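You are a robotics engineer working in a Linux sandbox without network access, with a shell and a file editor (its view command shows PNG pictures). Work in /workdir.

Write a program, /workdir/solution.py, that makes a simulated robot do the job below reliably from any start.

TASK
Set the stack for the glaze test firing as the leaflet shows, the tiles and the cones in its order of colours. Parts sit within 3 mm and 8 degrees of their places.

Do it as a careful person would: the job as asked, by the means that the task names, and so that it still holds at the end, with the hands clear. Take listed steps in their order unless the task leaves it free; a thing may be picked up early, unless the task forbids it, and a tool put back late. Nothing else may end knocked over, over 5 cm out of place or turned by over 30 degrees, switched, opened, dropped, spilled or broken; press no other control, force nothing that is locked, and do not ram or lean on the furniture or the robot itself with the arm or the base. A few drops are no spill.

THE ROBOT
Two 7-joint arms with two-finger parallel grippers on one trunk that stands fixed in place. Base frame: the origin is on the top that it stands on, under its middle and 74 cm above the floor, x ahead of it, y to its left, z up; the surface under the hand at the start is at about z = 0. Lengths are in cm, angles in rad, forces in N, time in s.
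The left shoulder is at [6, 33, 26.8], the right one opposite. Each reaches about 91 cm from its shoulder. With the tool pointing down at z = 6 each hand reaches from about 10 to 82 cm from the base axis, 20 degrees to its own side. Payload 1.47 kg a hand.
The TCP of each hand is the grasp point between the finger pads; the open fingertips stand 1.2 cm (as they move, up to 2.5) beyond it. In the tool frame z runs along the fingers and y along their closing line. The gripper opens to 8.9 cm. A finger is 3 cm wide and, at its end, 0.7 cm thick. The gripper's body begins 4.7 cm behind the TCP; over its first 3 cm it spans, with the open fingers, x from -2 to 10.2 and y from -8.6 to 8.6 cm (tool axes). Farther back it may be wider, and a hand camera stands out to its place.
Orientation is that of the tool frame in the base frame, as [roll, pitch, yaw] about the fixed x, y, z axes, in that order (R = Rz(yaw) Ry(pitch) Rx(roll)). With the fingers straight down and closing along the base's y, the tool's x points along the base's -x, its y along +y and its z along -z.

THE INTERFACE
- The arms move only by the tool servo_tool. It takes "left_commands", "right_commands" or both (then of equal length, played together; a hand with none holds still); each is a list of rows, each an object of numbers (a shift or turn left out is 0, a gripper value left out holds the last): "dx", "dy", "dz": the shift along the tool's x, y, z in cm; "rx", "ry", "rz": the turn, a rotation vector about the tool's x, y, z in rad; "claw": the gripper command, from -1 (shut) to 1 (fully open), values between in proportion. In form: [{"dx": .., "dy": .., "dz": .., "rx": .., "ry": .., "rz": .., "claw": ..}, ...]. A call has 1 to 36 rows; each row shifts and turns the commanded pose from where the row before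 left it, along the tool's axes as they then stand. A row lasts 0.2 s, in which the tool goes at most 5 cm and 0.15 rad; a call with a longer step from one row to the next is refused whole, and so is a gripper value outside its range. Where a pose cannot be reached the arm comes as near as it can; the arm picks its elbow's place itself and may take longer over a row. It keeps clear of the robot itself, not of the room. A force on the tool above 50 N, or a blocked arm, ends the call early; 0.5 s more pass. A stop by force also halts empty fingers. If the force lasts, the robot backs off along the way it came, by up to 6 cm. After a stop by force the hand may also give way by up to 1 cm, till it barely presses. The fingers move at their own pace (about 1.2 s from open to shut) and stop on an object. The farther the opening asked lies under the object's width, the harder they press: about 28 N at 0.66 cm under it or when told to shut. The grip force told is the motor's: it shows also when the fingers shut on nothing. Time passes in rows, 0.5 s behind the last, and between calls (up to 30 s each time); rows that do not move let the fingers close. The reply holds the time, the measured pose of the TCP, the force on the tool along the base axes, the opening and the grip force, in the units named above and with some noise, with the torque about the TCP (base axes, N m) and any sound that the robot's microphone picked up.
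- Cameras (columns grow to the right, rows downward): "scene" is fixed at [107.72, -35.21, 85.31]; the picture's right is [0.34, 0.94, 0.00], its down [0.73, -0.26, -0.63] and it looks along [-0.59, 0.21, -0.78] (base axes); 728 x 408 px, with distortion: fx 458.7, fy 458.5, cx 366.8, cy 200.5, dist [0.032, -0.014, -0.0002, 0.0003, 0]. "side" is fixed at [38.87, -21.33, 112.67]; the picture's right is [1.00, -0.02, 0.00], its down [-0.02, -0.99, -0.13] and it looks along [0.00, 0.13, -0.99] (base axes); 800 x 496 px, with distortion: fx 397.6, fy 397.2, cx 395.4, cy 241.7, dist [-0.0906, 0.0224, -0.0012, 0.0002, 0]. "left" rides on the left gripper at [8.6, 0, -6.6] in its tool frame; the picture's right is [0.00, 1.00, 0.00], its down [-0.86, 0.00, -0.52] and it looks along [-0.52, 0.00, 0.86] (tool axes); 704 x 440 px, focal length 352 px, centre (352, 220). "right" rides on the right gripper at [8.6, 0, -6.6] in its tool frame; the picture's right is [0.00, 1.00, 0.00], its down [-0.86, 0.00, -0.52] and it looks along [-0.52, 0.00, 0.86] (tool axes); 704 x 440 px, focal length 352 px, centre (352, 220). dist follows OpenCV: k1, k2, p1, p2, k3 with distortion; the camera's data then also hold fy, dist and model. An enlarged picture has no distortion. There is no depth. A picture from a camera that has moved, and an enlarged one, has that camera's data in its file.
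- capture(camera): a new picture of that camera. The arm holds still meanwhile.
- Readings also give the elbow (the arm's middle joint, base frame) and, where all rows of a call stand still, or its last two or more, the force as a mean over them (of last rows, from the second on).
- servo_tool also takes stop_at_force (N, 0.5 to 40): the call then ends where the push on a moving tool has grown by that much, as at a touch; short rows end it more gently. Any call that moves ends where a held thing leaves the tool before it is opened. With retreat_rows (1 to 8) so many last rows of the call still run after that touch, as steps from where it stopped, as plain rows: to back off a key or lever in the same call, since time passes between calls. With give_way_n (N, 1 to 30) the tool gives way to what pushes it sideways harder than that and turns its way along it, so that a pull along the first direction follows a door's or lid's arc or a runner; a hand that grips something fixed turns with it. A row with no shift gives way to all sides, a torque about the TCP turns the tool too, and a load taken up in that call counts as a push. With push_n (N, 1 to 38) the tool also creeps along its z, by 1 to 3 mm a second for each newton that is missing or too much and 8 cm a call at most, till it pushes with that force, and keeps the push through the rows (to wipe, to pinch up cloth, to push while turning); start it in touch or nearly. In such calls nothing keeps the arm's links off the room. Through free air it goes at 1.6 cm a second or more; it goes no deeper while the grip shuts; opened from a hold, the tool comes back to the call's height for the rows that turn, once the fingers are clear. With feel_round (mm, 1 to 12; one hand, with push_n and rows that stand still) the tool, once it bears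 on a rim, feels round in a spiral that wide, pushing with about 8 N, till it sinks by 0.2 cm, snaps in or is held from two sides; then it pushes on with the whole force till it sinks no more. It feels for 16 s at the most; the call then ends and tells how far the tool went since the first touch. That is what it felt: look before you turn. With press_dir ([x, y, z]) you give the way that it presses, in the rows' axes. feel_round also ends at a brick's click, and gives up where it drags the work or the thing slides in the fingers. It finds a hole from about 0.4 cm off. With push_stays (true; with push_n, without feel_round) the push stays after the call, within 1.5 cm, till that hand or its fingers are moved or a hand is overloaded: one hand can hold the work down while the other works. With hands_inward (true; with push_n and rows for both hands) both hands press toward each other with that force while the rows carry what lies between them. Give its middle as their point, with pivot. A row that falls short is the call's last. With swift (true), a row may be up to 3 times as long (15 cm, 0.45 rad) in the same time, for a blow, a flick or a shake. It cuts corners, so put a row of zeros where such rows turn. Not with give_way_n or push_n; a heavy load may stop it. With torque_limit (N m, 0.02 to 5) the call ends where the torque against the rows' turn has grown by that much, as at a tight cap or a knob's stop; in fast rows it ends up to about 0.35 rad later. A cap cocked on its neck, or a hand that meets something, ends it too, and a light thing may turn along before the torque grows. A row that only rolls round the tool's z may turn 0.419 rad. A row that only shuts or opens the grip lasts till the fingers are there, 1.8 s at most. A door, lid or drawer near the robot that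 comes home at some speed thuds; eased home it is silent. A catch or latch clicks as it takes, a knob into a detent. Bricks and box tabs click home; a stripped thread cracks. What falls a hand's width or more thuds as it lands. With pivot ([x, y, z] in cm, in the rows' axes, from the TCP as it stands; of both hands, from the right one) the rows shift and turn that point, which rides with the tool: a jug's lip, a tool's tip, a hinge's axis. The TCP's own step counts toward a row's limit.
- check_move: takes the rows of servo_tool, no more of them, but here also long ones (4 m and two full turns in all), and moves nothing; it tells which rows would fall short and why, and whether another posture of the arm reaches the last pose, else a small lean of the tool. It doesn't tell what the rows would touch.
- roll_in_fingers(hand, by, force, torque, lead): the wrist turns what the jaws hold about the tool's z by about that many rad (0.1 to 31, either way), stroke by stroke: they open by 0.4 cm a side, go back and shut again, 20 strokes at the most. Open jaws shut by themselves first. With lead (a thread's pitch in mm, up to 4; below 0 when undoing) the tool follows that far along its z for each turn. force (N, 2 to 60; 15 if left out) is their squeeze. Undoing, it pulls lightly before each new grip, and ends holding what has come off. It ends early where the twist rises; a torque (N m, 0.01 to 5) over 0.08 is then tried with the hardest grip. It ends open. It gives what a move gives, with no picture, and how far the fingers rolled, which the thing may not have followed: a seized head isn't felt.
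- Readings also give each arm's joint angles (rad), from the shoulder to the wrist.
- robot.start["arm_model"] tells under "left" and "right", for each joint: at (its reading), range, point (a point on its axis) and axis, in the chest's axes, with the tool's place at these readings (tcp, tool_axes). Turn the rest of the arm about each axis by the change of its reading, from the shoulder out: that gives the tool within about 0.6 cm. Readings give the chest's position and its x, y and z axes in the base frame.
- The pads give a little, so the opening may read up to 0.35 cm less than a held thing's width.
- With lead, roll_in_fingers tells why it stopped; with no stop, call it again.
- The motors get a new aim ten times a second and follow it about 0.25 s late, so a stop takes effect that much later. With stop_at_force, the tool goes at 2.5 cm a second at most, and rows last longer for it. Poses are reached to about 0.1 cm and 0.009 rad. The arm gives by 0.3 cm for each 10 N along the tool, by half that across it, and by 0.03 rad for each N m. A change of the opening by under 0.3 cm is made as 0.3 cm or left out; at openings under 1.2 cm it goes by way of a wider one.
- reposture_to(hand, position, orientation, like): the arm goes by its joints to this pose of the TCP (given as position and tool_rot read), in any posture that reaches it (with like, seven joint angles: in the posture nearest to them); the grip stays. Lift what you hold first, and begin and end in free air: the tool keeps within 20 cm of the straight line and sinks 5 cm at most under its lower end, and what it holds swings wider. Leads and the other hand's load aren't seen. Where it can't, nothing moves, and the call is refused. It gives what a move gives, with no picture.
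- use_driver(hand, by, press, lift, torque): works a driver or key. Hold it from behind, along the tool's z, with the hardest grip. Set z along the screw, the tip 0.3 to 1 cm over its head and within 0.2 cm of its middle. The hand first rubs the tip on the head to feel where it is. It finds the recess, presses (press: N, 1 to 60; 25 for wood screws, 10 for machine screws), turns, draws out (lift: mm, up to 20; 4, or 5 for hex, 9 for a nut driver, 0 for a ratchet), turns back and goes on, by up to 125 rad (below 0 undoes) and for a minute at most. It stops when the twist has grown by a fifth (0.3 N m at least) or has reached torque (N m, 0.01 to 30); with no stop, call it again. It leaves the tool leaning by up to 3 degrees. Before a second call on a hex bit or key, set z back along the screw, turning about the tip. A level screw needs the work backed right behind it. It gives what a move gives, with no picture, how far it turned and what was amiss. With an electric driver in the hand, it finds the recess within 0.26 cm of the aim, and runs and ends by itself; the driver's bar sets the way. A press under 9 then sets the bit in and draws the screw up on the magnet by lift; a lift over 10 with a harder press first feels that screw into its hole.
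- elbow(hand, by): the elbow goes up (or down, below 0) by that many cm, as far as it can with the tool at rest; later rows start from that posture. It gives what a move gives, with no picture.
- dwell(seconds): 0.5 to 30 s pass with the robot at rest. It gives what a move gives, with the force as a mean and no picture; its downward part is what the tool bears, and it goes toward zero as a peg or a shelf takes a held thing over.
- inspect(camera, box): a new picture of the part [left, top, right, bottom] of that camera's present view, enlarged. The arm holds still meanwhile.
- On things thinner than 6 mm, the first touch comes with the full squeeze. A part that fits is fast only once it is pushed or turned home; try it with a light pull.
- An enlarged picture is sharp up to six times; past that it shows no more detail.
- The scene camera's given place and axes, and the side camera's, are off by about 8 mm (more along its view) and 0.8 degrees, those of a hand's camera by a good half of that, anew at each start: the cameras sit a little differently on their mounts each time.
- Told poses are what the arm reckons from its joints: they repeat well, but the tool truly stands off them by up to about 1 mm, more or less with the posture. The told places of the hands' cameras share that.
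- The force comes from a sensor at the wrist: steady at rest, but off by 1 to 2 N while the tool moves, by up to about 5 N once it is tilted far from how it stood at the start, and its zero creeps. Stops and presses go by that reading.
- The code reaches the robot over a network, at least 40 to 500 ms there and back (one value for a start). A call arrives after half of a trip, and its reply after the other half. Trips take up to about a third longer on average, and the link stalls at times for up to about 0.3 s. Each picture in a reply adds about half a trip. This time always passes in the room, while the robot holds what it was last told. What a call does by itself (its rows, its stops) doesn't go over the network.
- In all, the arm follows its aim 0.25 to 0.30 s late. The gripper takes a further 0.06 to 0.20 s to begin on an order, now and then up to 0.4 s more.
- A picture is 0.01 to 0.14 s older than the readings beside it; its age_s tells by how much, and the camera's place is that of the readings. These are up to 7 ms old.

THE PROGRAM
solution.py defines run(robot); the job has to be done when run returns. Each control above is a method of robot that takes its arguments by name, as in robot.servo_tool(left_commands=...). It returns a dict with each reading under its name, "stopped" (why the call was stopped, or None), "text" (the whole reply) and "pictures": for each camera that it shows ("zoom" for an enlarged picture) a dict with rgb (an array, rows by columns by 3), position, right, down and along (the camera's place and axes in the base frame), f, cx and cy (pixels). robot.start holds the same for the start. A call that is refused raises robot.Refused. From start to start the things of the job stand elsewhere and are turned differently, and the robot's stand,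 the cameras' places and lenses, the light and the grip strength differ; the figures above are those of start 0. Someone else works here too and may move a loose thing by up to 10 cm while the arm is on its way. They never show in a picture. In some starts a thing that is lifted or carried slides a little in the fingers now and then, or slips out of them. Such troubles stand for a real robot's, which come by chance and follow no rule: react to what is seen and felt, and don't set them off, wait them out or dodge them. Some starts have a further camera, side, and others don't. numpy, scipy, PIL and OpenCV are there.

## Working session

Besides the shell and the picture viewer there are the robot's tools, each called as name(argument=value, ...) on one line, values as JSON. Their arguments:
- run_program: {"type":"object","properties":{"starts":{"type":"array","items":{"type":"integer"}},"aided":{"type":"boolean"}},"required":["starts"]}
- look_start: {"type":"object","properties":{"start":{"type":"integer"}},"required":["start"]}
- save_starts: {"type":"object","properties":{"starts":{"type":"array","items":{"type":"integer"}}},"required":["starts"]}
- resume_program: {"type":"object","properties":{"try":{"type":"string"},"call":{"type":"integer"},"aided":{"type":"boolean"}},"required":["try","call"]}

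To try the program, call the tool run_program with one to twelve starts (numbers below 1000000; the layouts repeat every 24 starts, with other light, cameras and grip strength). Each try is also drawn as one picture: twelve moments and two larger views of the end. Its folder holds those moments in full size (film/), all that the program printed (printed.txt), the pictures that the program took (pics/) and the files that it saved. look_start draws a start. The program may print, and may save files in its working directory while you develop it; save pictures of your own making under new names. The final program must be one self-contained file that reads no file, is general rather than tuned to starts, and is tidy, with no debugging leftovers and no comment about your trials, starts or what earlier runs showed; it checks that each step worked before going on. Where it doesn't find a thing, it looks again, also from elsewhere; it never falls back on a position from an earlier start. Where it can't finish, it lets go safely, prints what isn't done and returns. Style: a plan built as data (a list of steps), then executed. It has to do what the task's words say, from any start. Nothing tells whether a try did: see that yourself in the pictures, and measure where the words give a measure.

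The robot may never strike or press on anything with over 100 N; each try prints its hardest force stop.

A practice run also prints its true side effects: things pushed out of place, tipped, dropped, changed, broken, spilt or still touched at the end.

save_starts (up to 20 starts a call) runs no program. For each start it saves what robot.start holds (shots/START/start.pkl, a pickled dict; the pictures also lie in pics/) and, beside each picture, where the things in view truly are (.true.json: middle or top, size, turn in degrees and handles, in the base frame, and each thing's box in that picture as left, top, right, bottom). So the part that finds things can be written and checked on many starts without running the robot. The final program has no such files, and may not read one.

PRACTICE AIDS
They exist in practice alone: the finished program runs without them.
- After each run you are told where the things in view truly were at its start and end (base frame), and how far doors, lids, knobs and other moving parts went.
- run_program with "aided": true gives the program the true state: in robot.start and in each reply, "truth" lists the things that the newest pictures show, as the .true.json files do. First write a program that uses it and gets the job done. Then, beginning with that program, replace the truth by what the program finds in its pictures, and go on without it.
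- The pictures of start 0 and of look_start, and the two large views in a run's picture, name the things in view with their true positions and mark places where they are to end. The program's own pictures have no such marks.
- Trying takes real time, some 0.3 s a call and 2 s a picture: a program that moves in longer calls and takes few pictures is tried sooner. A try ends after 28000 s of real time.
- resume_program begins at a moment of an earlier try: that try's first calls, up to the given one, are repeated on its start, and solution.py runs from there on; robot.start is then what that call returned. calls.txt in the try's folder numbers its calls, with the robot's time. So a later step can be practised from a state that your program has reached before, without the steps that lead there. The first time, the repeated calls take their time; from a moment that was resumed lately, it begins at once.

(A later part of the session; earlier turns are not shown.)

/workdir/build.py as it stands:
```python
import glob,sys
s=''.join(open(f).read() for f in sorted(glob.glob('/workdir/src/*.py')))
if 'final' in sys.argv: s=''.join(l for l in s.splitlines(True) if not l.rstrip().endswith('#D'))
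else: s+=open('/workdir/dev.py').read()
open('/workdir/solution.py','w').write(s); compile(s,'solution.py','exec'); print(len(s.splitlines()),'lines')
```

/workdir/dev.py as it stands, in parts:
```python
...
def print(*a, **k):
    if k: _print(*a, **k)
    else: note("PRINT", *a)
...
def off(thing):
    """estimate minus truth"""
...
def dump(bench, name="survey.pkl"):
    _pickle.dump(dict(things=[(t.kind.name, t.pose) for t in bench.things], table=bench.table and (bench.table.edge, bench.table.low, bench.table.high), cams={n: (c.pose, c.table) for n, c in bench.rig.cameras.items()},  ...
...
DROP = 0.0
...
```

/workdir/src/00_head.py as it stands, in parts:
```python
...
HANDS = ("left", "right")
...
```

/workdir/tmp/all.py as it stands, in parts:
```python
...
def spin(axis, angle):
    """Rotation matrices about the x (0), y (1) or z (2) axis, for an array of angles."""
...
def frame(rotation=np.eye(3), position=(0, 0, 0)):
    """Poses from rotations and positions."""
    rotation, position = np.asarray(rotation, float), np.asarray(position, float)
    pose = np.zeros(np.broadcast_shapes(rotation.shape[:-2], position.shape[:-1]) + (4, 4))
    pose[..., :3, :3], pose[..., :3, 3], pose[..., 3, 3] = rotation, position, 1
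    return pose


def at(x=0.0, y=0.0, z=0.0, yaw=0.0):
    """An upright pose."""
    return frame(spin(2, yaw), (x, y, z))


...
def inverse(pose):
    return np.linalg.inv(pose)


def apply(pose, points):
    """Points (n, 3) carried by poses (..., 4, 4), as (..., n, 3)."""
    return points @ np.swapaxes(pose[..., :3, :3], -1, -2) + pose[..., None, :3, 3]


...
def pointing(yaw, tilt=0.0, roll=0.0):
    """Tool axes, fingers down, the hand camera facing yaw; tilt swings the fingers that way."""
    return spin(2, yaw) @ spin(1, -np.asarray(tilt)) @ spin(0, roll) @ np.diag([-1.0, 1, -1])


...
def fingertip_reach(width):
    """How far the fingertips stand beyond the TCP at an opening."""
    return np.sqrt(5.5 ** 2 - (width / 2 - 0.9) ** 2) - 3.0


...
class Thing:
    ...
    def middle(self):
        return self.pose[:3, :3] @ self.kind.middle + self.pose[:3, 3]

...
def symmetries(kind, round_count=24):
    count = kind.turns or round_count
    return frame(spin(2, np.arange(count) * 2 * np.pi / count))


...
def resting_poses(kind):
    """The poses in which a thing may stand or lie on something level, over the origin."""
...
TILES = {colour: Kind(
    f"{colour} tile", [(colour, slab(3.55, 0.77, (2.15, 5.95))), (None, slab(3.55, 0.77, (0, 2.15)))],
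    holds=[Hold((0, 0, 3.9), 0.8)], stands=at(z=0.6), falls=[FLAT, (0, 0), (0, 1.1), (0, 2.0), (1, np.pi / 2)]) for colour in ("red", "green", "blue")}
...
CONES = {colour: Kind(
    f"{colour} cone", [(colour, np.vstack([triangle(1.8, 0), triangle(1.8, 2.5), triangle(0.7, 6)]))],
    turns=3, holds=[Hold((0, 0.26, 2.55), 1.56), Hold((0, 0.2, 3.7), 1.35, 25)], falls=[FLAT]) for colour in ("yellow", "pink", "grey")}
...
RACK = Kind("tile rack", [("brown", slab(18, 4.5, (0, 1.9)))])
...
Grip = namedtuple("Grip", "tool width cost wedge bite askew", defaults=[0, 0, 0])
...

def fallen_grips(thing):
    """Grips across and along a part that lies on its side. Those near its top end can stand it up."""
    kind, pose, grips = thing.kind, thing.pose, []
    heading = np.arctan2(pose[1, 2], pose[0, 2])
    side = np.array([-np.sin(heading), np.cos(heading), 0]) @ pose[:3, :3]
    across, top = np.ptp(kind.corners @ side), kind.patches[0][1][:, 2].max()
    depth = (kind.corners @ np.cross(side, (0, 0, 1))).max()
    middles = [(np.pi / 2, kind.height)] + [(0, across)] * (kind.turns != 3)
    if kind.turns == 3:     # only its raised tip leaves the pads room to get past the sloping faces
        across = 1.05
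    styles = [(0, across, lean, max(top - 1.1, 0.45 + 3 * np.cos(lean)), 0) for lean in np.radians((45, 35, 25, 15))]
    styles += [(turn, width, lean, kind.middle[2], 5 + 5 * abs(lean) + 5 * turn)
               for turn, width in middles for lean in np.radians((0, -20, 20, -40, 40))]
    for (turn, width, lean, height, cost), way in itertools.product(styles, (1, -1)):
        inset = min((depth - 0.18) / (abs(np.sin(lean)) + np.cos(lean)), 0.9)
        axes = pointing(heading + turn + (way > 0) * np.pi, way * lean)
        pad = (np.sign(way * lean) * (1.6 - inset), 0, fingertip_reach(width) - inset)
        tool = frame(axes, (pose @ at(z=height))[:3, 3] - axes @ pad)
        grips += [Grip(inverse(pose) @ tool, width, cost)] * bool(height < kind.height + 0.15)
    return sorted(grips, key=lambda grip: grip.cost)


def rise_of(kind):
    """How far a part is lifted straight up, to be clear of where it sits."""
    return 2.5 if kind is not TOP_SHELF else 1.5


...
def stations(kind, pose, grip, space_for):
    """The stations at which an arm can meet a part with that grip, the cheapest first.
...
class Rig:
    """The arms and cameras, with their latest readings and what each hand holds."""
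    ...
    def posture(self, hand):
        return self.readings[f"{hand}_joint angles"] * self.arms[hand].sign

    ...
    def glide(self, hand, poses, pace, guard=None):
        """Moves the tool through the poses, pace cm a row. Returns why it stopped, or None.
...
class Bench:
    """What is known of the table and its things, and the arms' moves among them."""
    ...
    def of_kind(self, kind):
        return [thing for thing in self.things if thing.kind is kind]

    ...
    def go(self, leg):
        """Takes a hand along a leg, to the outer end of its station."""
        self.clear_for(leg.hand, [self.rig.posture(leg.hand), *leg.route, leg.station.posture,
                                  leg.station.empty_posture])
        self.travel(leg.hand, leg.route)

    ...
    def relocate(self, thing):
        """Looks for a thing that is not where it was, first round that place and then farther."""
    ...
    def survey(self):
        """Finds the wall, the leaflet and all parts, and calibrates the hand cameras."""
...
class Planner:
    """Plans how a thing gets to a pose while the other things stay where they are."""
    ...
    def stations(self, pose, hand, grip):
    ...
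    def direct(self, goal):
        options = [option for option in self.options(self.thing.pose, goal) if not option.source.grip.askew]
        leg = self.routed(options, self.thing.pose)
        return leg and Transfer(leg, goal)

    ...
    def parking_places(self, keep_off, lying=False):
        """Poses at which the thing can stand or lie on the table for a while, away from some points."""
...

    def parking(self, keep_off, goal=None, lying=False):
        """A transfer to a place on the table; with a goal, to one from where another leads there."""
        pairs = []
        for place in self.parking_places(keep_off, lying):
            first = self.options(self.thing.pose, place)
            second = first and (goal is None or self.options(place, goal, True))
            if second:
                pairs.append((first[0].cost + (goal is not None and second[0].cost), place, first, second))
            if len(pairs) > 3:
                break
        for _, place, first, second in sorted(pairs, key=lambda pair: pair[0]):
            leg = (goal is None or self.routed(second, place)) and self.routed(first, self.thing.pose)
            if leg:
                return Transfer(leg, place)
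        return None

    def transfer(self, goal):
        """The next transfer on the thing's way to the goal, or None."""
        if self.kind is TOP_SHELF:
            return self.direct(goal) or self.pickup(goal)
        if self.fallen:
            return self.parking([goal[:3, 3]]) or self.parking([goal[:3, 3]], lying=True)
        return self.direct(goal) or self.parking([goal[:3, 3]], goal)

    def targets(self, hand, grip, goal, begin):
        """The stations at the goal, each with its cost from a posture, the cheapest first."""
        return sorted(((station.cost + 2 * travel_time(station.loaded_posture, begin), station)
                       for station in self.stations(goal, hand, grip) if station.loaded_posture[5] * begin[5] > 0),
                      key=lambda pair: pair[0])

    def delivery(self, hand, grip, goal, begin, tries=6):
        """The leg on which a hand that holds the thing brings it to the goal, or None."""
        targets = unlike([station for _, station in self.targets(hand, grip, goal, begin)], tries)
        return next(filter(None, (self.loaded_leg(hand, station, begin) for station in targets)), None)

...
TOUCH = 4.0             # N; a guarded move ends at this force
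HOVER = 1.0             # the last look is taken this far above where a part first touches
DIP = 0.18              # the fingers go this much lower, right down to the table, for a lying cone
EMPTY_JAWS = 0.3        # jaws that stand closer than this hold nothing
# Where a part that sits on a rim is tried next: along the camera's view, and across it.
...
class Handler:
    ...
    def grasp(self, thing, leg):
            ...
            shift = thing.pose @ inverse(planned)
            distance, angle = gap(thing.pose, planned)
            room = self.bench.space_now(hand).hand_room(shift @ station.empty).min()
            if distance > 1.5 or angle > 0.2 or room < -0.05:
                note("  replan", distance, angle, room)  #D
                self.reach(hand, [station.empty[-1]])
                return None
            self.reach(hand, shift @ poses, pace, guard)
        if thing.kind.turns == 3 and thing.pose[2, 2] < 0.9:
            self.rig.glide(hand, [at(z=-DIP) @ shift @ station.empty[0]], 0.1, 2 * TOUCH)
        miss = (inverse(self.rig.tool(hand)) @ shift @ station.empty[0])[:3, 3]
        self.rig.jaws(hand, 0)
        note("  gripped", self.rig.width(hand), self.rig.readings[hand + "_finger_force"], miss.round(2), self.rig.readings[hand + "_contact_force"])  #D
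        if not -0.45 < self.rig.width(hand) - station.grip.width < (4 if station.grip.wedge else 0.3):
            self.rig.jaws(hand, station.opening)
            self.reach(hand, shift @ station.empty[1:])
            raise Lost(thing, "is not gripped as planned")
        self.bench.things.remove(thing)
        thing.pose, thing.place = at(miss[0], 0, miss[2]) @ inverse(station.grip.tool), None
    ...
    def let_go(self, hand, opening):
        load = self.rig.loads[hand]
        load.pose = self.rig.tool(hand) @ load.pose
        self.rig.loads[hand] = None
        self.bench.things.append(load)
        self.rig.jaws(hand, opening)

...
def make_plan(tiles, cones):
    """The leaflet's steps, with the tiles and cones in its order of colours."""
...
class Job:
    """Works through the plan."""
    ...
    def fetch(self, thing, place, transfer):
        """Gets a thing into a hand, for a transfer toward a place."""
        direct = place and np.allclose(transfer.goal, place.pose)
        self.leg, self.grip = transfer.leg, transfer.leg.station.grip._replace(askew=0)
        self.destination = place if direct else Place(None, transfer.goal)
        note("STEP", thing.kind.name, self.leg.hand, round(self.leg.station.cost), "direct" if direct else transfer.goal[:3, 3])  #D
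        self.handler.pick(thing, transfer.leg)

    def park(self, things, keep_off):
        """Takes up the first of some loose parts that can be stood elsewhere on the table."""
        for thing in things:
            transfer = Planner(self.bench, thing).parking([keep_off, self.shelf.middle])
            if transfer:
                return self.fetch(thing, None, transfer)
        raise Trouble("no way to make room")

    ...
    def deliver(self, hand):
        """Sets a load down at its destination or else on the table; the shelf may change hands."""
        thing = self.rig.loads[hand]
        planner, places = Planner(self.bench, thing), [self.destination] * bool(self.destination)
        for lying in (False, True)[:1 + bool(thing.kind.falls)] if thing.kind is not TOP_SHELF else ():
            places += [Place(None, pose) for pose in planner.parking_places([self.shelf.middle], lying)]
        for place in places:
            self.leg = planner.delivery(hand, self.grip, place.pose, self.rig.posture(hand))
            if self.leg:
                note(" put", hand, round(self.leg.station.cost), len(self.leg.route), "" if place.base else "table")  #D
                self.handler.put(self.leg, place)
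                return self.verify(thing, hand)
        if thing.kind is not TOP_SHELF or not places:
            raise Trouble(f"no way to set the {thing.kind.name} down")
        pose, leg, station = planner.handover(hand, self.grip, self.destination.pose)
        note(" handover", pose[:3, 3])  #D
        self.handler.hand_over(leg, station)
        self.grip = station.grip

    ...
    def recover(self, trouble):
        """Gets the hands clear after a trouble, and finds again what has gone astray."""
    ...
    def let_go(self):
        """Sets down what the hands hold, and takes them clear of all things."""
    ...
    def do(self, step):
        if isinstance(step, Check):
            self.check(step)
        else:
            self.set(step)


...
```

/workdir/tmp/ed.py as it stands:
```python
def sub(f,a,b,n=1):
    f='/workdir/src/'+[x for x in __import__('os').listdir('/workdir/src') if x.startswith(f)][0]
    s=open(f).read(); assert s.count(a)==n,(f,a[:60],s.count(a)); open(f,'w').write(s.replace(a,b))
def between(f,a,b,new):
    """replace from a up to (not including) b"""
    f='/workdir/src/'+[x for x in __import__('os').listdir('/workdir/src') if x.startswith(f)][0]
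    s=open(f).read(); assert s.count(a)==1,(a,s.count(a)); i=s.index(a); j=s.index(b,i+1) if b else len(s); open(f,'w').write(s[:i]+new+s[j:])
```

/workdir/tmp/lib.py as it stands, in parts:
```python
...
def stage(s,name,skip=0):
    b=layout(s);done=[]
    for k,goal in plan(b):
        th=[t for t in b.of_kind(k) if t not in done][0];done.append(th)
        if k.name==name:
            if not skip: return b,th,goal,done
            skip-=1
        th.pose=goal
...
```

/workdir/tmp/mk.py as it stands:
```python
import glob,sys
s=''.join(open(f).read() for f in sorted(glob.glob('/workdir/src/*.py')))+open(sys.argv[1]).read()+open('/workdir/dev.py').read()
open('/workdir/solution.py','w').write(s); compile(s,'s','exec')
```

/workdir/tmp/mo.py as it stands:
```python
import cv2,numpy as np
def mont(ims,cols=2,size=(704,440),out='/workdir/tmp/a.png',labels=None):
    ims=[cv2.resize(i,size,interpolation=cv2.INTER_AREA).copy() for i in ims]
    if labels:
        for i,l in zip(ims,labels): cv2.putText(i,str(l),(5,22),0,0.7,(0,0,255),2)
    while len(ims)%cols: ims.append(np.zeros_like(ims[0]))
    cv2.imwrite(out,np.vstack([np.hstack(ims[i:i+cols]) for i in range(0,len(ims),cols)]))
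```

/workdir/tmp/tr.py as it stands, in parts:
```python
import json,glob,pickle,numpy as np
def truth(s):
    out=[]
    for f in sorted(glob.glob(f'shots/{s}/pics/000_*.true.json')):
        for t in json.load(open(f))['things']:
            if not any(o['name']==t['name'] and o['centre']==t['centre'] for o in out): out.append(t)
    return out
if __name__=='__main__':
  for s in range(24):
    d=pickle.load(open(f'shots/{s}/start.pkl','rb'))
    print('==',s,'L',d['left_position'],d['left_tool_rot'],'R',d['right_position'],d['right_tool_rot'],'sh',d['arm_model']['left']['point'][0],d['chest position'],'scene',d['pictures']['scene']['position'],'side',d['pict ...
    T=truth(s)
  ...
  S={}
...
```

```bash
cd /workdir/tmp && cat > e3.py <<'EOF'
from ed import *
between('55','def fallen_grips','def rise_of','''def fallen_grips(thing):
    """Grips across and along a part that lies on its side. Those near its top end can stand it up.

    A cone's sloping faces slip out of the pads, so its tip has to jut out for a grip across it.
    """
    kind, pose, grips = thing.kind, thing.pose, []
    heading = np.arctan2(pose[1, 2], pose[0, 2])
    side = np.array([-np.sin(heading), np.cos(heading), 0]) @ pose[:3, :3]
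    depth, top = (kind.corners @ np.cross(side, (0, 0, 1))).max() - 0.18, kind.patches[0][1][:, 2].max()
    across = (0, 1.1, 1.1) if kind.turns == 3 else (0, np.ptp(kind.corners @ side), depth)
    styles = [(*across, lean, max(top - 1.1, 0.45 + 3 * np.cos(lean)), 0) for lean in np.radians((45, 35, 25, 15))]
    styles += [(turn, width, below, lean, kind.middle[2], 5 + 5 * abs(lean) + 5 * turn)
               for turn, width, below in (across, (np.pi / 2, kind.height, depth))
               for lean in np.radians((0, -20, 20, -40, 40))]
    for (turn, width, below, lean, height, cost), way in itertools.product(styles, (1, -1)):
        inset = min(below / (abs(np.sin(lean)) + np.cos(lean)), 0.9)
        axes = pointing(heading + turn + (way > 0) * np.pi, way * lean)
        pad = (np.sign(way * lean) * (1.6 - inset), 0, fingertip_reach(width) - inset)
        tool = frame(axes, (pose @ at(z=height))[:3, 3] - axes @ pad)
        grips += [Grip(inverse(pose) @ tool, width, cost)] * bool(height < kind.height + 0.15)
    return sorted(grips, key=lambda grip: grip.cost)


''')
sub('80','''        if thing.kind.turns == 3 and thing.pose[2, 2] < 0.9:
            self.rig.glide(hand, [at(z=-DIP) @ shift @ station.empty[0]], 0.1, 2 * TOUCH)
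''','')
sub('80','''DIP = 0.18              # the fingers go this much lower, right down to the table, for a lying cone
''','')
between('75','    def parking(self','        pairs = []','''    def ledges(self):
        """Poses in which a cone lies on the tile rack with its tip jutting out."""
        if self.kind.turns != 3:
            return []
        rack, lying = self.bench.of_kind(RACK)[0].pose, at(z=RACK.height) @ resting_poses(self.kind)[1]
        rims = [at(x, -2.45) for x in (0, -2.9, 2.9, -7, 7)] + [at(yaw=np.pi / 2) @ at(y=-9.2)]
        return [rack @ turn @ rim @ at(y=0.4) @ lying for rim in rims for turn in symmetries(RACK)]

    def parking(self, places, goal=None):
        """A transfer to one of these poses; with a goal, to one from where another leads there."""
''')
sub('75','        for place in self.parking_places(keep_off, lying):','        for place in places:')
between('75','        if self.fallen:\n            return self.parking','    def targets','''        standing = functools.partial(self.parking_places, [goal[:3, 3]])
        if self.fallen:
            return self.parking(standing()) or self.parking(self.ledges()) or self.parking(standing(lying=True))
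        return self.direct(goal) or self.parking(standing(), goal)

''')
sub('75','standing = functools.partial','places = functools.partial')
sub('75','self.parking(standing()) or self.parking(self.ledges()) or self.parking(standing(lying=True))','self.parking(places()) or self.parking(self.ledges()) or self.parking(places(lying=True))')
sub('75','self.parking(standing(), goal)','self.parking(places(), goal)')
sub('75','''        rims = [at(x, -2.45) for x in (0, -2.9, 2.9, -7, 7)] + [at(yaw=np.pi / 2) @ at(y=-9.2)]
        return [rack @ turn @ rim @ at(y=0.4) @ lying for''','''        rims = [at(x, -2.05) for x in (0, -2.9, 2.9, -7, 7)] + [at(yaw=np.pi / 2) @ at(y=-8.8)]
        return [rack @ turn @ rim @ lying for''')
sub('99','''            transfer = Planner(self.bench, thing).parking([keep_off, self.shelf.middle])
''','''            planner = Planner(self.bench, thing)
            transfer = planner.parking(planner.parking_places([keep_off, self.shelf.middle]))
''')
EOF
python e3.py; cat > t59.py <<'EOF'
from lib import *
def note(*a): pass
for s in map(int,sys.argv[1:]):
    b,c,goal,done=stage(s,'yellow cone'); t0=time.time(); r=np.random.default_rng(s)
    c.pose=at(*c.pose[:2,3]+r.uniform(-2,2,2),0,r.uniform(-3,3))@resting_poses(c.kind)[1]; row=[]
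    for n in range(5):
        tr=Planner(b,c).transfer(goal)
        if not tr: row.append(None); break
        row.append((tr.leg.hand[0],tr.goal[:3,3].round().tolist(),tr.leg.station.grip.width,round(tr.leg.station.cost))); c.pose=tr.goal
        if c.pose[2,2]>.9: break
    print(s,row,round(time.time()-t0),flush=True)
print(apply(inverse(b.of_kind(RACK)[0].pose)@Planner(b,c).ledges()[0],np.array([(0,0,0),(0,0,3.2),(0,0,6)])))
EOF
(python t59.py 0 1 2 3 4 5 6 7 8 9 10 11 > o1.txt & python t59.py 12 13 14 15 16 17 18 19 20 21 23 > o2.txt; wait; cat o1.txt o2.txt)
```

```text
0 [None] 1
1 [('r', [45.0, 24.0, 2.0], 6.0, 19), ('r', [44.0, -46.0, 0.0], 1.1, 17)] 12
2 [None] 2
3 [None] 1
4 [('r', [46.0, 9.0, 2.0], 6.0, 18), ('r', [45.0, 32.0, 0.0], 1.1, 13)] 13
5 [('l', [42.0, 23.0, 2.0], 6.0, 23), ('l', [38.0, 57.0, 0.0], 1.1, 20)] 21
6 [('l', [43.0, 24.0, 2.0], 6.0, 20), ('l', [44.0, 45.0, 0.0], 1.1, 18)] 11
7 [('l', [43.0, 20.0, 2.0], 6.0, 20), ('l', [43.0, 20.0, 2.0], 1.1, 19), ('l', [43.0, 20.0, 2.0], 1.1, 19), ('l', [43.0, 20.0, 2.0], 1.1, 19), ('l', [43.0, 20.0, 2.0], 1.1, 19)] 39
8 [('l', [33.0, 16.0, 2.0], 6.0, 25), ('l', [25.0, -9.0, 0.0], 1.1, 15)] 18
9 [('r', [31.0, 15.0, 2.0], 6.0, 26), ('r', [26.0, 0.0, 0.0], 1.1, 19)] 11
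10 [None] 1
11 [('l', [43.0, 37.0, 2.0], 6.0, 20), ('l', [17.0, 68.0, 0.0], 1.1, 16)] 14
[[ 0.    0.95  2.42]
 [-0.   -2.25  2.42]
 [-0.   -5.05  2.42]]
12 [None] 1
13 [('r', [18.0, 17.0, 2.0], 6.0, 20), ('l', [37.0, -28.0, 0.0], 1.1, 16)] 14
14 [None] 1
15 [None] 1
16 [('r', [40.0, 14.0, 2.0], 6.0, 18), ('l', [26.0, -10.0, 0.0], 1.1, 14)] 10
17 [('r', [47.0, 25.0, 2.0], 6.0, 30), ('r', [36.0, -60.0, 0.0], 1.1, 15)] 9
18 [('r', [27.0, 15.0, 2.0], 6.0, 18), ('l', [40.0, -27.0, 0.0], 1.1, 13)] 15
19 [('r', [18.0, 17.0, 2.0], 6.0, 22), ('r', [43.0, -26.0, 0.0], 1.1, 18)] 13
20 [('r', [36.0, 33.0, 2.0], 6.0, 27), ('l', [38.0, 57.0, 0.0], 1.1, 13)] 12
21 [('l', [21.0, 11.0, 2.0], 6.0, 26), ('r', [17.0, 10.0, 2.0], 6.0, 32), ('r', [17.0, 10.0, 2.0], 6.0, 35), ('r', [17.0, 10.0, 2.0], 6.0, 35), ('r', [17.0, 10.0, 2.0], 6.0, 35)] 38
23 [('r', [20.0, 7.0, 2.0], 6.0, 23), ('l', [22.0, 4.0, 2.0], 6.0, 31), ('l', [28.0, 23.0, 0.0], 1.1, 19)] 26
[[ 0.    0.95  2.42]
 [-0.   -2.25  2.42]
 [-0.   -5.05  2.42]]
```

```bash
cd /workdir && for d in runs/01[5-9]_start* runs/02[0-2]_start*; do awk -v d=${d#runs/} '/STEP/{n++; st=$5" "$6} /INJECT/{inj=n} /STOPPED.*left the tool/{ if (inj!=n) print d, "pick", n, st, $1, $2, $5}' $d/log.txt | head -2; done; cat tmp/t34.py | head -30
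```

```text
018_start14 pick 6 prop right [165 t301 servo_tool
018_start16 pick 12 plaque left [288 t597 servo_tool
018_start18 pick 5 prop right [140 t248 servo_tool
018_start19 pick 5 prop right [128 t241 servo_tool
019_start18 pick 5 prop right [131 t230 reposture_to
019_start22 pick 12 plaque right [311 t671 servo_tool
019_start3 pick 13 plaque right [344 t608 servo_tool
022_start25 pick 16 prop left [313 t659 servo_tool
022_start26 pick 19 plaque left [617 t1085 servo_tool
022_start28 pick 14 yellow cone [389 t707 reposture_to
022_start28 pick 15 yellow cone [413 t751 reposture_to
022_start41 pick 22 yellow cone [517 t1024 servo_tool
022_start41 pick 23 yellow cone [537 t1060 servo_tool
# true in-hand drift per grip (aided runs)
from lib import *
for run in sys.argv[1:]:
    rec=record(run); rig=Rig(FakeRobot(rec[0][3])); ref={}; last=None
    for n,name,k,r in rec[1:]:
        if isinstance(r,str): continue
        rig.read(r)
        if name=='capture': last=r.get('truth')
        for h in HANDS:
            hold=rig.readings[h+'_finger_force']>12
            if not hold: ref.pop(h,None); continue
            T=rig.tool(h)
            if last is None: continue
            if h not in ref:
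                t=min(last,key=lambda t:length(np.array(t['centre'])-T[:3,3]))
                ref[h]=[t['name'],(inverse(T)@np.r_[t['centre'],1])[:3],rig.width(h)]
            elif name=='capture':
                c=[t for t in last if t['name']==ref[h][0]]
                if not c: continue
                t=min(c,key=lambda t:length(np.array(t['centre'])-T[:3,3]))
                p=(inverse(T)@np.r_[t['centre'],1])[:3]; d=p-ref[h][1]
                if length(d[[0,2]])>0.2: print(run,n,h,t['name'],d.round(2),'tilt',t['tilt'],'w',rig.width(h),ref[h][2]); ref[h][1]=p
```

```bash
cd /workdir/tmp && cat > e4.py <<'EOF'
from ed import *
between('55','def fallen_grips','def rise_of','''def fallen_grips(thing):
    """Grips across and along a part that lies on its side. Those near its top end can stand it up.

    A cone's sloping faces tend to slip out of the pads; these hold it well where they reach below it.
    """
    kind, pose, grips = thing.kind, thing.pose, []
    heading = np.arctan2(pose[1, 2], pose[0, 2])
    side = np.array([-np.sin(heading), np.cos(heading), 0]) @ pose[:3, :3]
    depth, top = (kind.corners @ np.cross(side, (0, 0, 1))).max() - 0.18, kind.patches[0][1][:, 2].max()
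    across, ends = np.ptp(kind.corners @ side), [(np.pi / 2, kind.height)]
    bites = [(1.1, 1.1, 0), (1.05, depth, 30)] if kind.turns == 3 else [(across, depth, 0)]
    styles = [(0, width, below, lean, max(top - 1.1, 0.45 + 3 * np.cos(lean)), cost)
              for width, below, cost in bites for lean in np.radians((45, 35, 25, 15))]
    styles += [(turn, width, depth, lean, kind.middle[2], 5 + 5 * abs(lean) + 5 * turn)
               for turn, width in ends + [(0, across)] * (kind.turns != 3)
               for lean in np.radians((0, -20, 20, -40, 40))]
    for (turn, width, below, lean, height, cost), way in itertools.product(styles, (1, -1)):
        inset = min(below / (abs(np.sin(lean)) + np.cos(lean)), 0.9)
        axes = pointing(heading + turn + (way > 0) * np.pi, way * lean)
        pad = (np.sign(way * lean) * (1.6 - inset), 0, fingertip_reach(width) - inset)
        tool = frame(axes, (pose @ at(z=height))[:3, 3] - axes @ pad)
        grips += [Grip(inverse(pose) @ tool, width, cost)] * bool(height < kind.height + 0.15)
    return sorted(grips, key=lambda grip: grip.cost)


''')
between('75','    def ledges','    def parking(self','''    def ledges(self):
        """Poses in which a fallen cone lies on the tile rack, its tip jutting out for a good grip."""
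        if self.kind.turns != 3 or abs(self.thing.pose[2, 3] - RACK.height - 0.5) < 0.15:
            return []
        rack, lying = self.bench.of_kind(RACK)[0].pose, at(z=RACK.height) @ resting_poses(self.kind)[1]
        rims = [at(x, -2.05) for x in (0, -2.9, 2.9, -7, 7)] + [at(yaw=np.pi / 2) @ at(y=-8.8)]
        poses = [rack @ turn @ rim @ lying for rim in rims for turn in symmetries(RACK)]
        return [pose for pose in poses if any(self.stations(pose, hand, grip) for grip in self.grips[:2] for hand in HANDS)]

''')
sub('75','self.parking(places()) or self.parking(self.ledges()) or','self.parking(self.ledges()) or self.parking(places()) or')
EOF
python e4.py; (python t59.py 0 2 3 7 10 > o1.txt & python t59.py 12 14 15 21 23 > o2.txt; wait; cat o1.txt o2.txt | grep -v '^.\[')
cat > p_cone.py <<'EOF'
def run(robot):
    b=Bench(Rig(robot)); b.survey(); dump(b); job=Job(b,make_plan(list(TILES.values()),list(CONES.values()))); rig=b.rig
    for name in ('setter','red tile','green tile','blue tile'): job.do(job.steps[name])
    cones=sorted((b.of_kind(c)[0] for c in CONES.values()),key=lambda t:abs(t.middle[0]-38)); cone=cones[0]
    for trial in range(9):
        try:
            if cone.pose[2,2]>0.9:
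                pl=Planner(b,cone); tr=pl.parking(pl.parking_places([job.shelf.middle])); job.fetch(cone,None,tr); hand=tr.leg.hand
                if not rig.loads[hand]: continue
                leg=Planner(b,cone).delivery(hand,job.grip,tr.goal,rig.posture(hand)); b.go(leg)
                T=leg.station.loaded[0]; rig.glide(hand,[at(z=5)@T,at(z=5)@T@frame(spin(0,0.7))],1.5)
                job.handler.let_go(hand,5); rig.glide(hand,[at(z=10)@T],2); b.relocate(cone)
                if cone.pose[2,2]>0.9: note('TRIAL stood'); continue
            tr=Planner(b,cone).transfer(job.shelf.pose); job.fetch(cone,None,tr); hand=tr.leg.hand; w=rig.width(hand)
            if not rig.loads[hand]: continue
            job.deliver(hand)
            note('TRIAL','OK',round(job.grip.cost,1),w,cone.pose[2,2:].round(1),off(cone))
        except Trouble as t:
            note('TRIAL','FAIL',str(t)[:90]); job.recover(t)
            for h in HANDS:
                if rig.loads[h]: job.destination=None; job.deliver(h)
EOF
python mk.py p_cone.py
```

```text
0 [None] 2
2 [('r', [56.0, -32.0, 0.0], 1.05, 39)] 4
3 [('r', [44.0, 18.0, 2.0], 1.05, 37), ('r', [45.0, -46.0, 0.0], 1.1, 15)] 11
7 [('l', [44.0, 29.0, 2.0], 6.0, 20), ('l', [41.0, 54.0, 0.0], 1.1, 13)] 10
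10 [None] 2
12 [None] 2
14 [None] 1
15 [None] 2
21 [('r', [21.0, 13.0, 2.0], 6.0, 30), ('l', [49.0, -28.0, 0.0], 1.1, 19)] 13
23 [('r', [30.0, -51.0, 1.0], 6.0, 23), ('r', [27.0, -4.0, 2.0], 6.0, 19), ('r', [28.0, -53.0, 0.0], 1.1, 24)] 19Traceback (most recent call last):
  File "/workdir/tmp/t59.py", line 12, in <module>
    print(apply(inverse(b.of_kind(RACK)[0].pose)@Planner(b,c).ledges()[0],np.array([(0,0,0),(0,0,3.2),(0,0,6)])))
                                                 ~~~~~~~~~~~~~~~~~~~~~^^^
IndexError: list index out of range
```

```bash
cd /workdir
ls runs/024_start41 | head -20; python build.py; cat tmp/ev.py
```

```text
calls.txt
film
film.png
log.txt
pics
printed.txt
rec.pkl
solution.py
survey.pkl
2705 lines
# true errors (shelf frame) of parts at each DONE line of aided runs: ev.py RUNPREFIX [name filter]
from lib import *
import re
def errors(T):
    B=[t for t in T if t['name'].startswith('marked')][0]; P=at(*B['centre'][:2],0,np.radians(B['yaw'])); out={}
    G=[('setter',BAR,2.6),('blue',(-4.9,-.2),5.2),('green',BAR,5.2),('red',(4.9,-.2),5.2)]+[('spigot',d,4.6) for d in DOTS]+[('extension',d,8) for d in DOTS]+[('top shelf',(0,0),9.9),('plaque',(-2,-3.6),11.1),('cup',(2,3),13)]+[(c,(-2+s[0],-3.87),13.9) for c,s in zip(('yellow','pink','grey'),SOCKETS)]
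    for i,(n,p,z) in enumerate(G):
        for t in T:
            if n in t['name']:
                c=np.array(t['centre'])
                if 'cone' in t['name'] and 'plaque' not in t['name']: c=c-(at(yaw=np.radians(t['yaw']))@at(yaw=CY))[:3,1]*.26
                e=(inverse(P)@np.r_[c,1])[:3]-(*p,z)
                if length(e)<1.5: out[n+(str(DOTS.index(p)+1) if p in DOTS else '')]=e
    return out
CY=0
if __name__=='__main__':
  for d in sorted(glob.glob(f'/workdir/runs/{sys.argv[1]}_start*'),key=lambda s:int(s.split('start')[-1])):
    run=d.split('/')[-1]; R={n:r for n,_,_,r in record(run) if not isinstance(r,str)}; row=[]
    for l in open(d+'/log.txt'):
        m=re.match(r'\[(\d+).*DONE (.*?) \[',l)
        if m and re.search(sys.argv[2],m[2]):
            T=R[int(m[1])].get('truth')
            if T:
                E=errors(T); ks=[k for k in E if re.search(sys.argv[3],k)]
                row.append(m[2][:5]+':'+' '.join('%+.2f,%+.2f'%tuple(E[k][:2]) for k in ks))
    print(run[4:],' | '.join(row))
```

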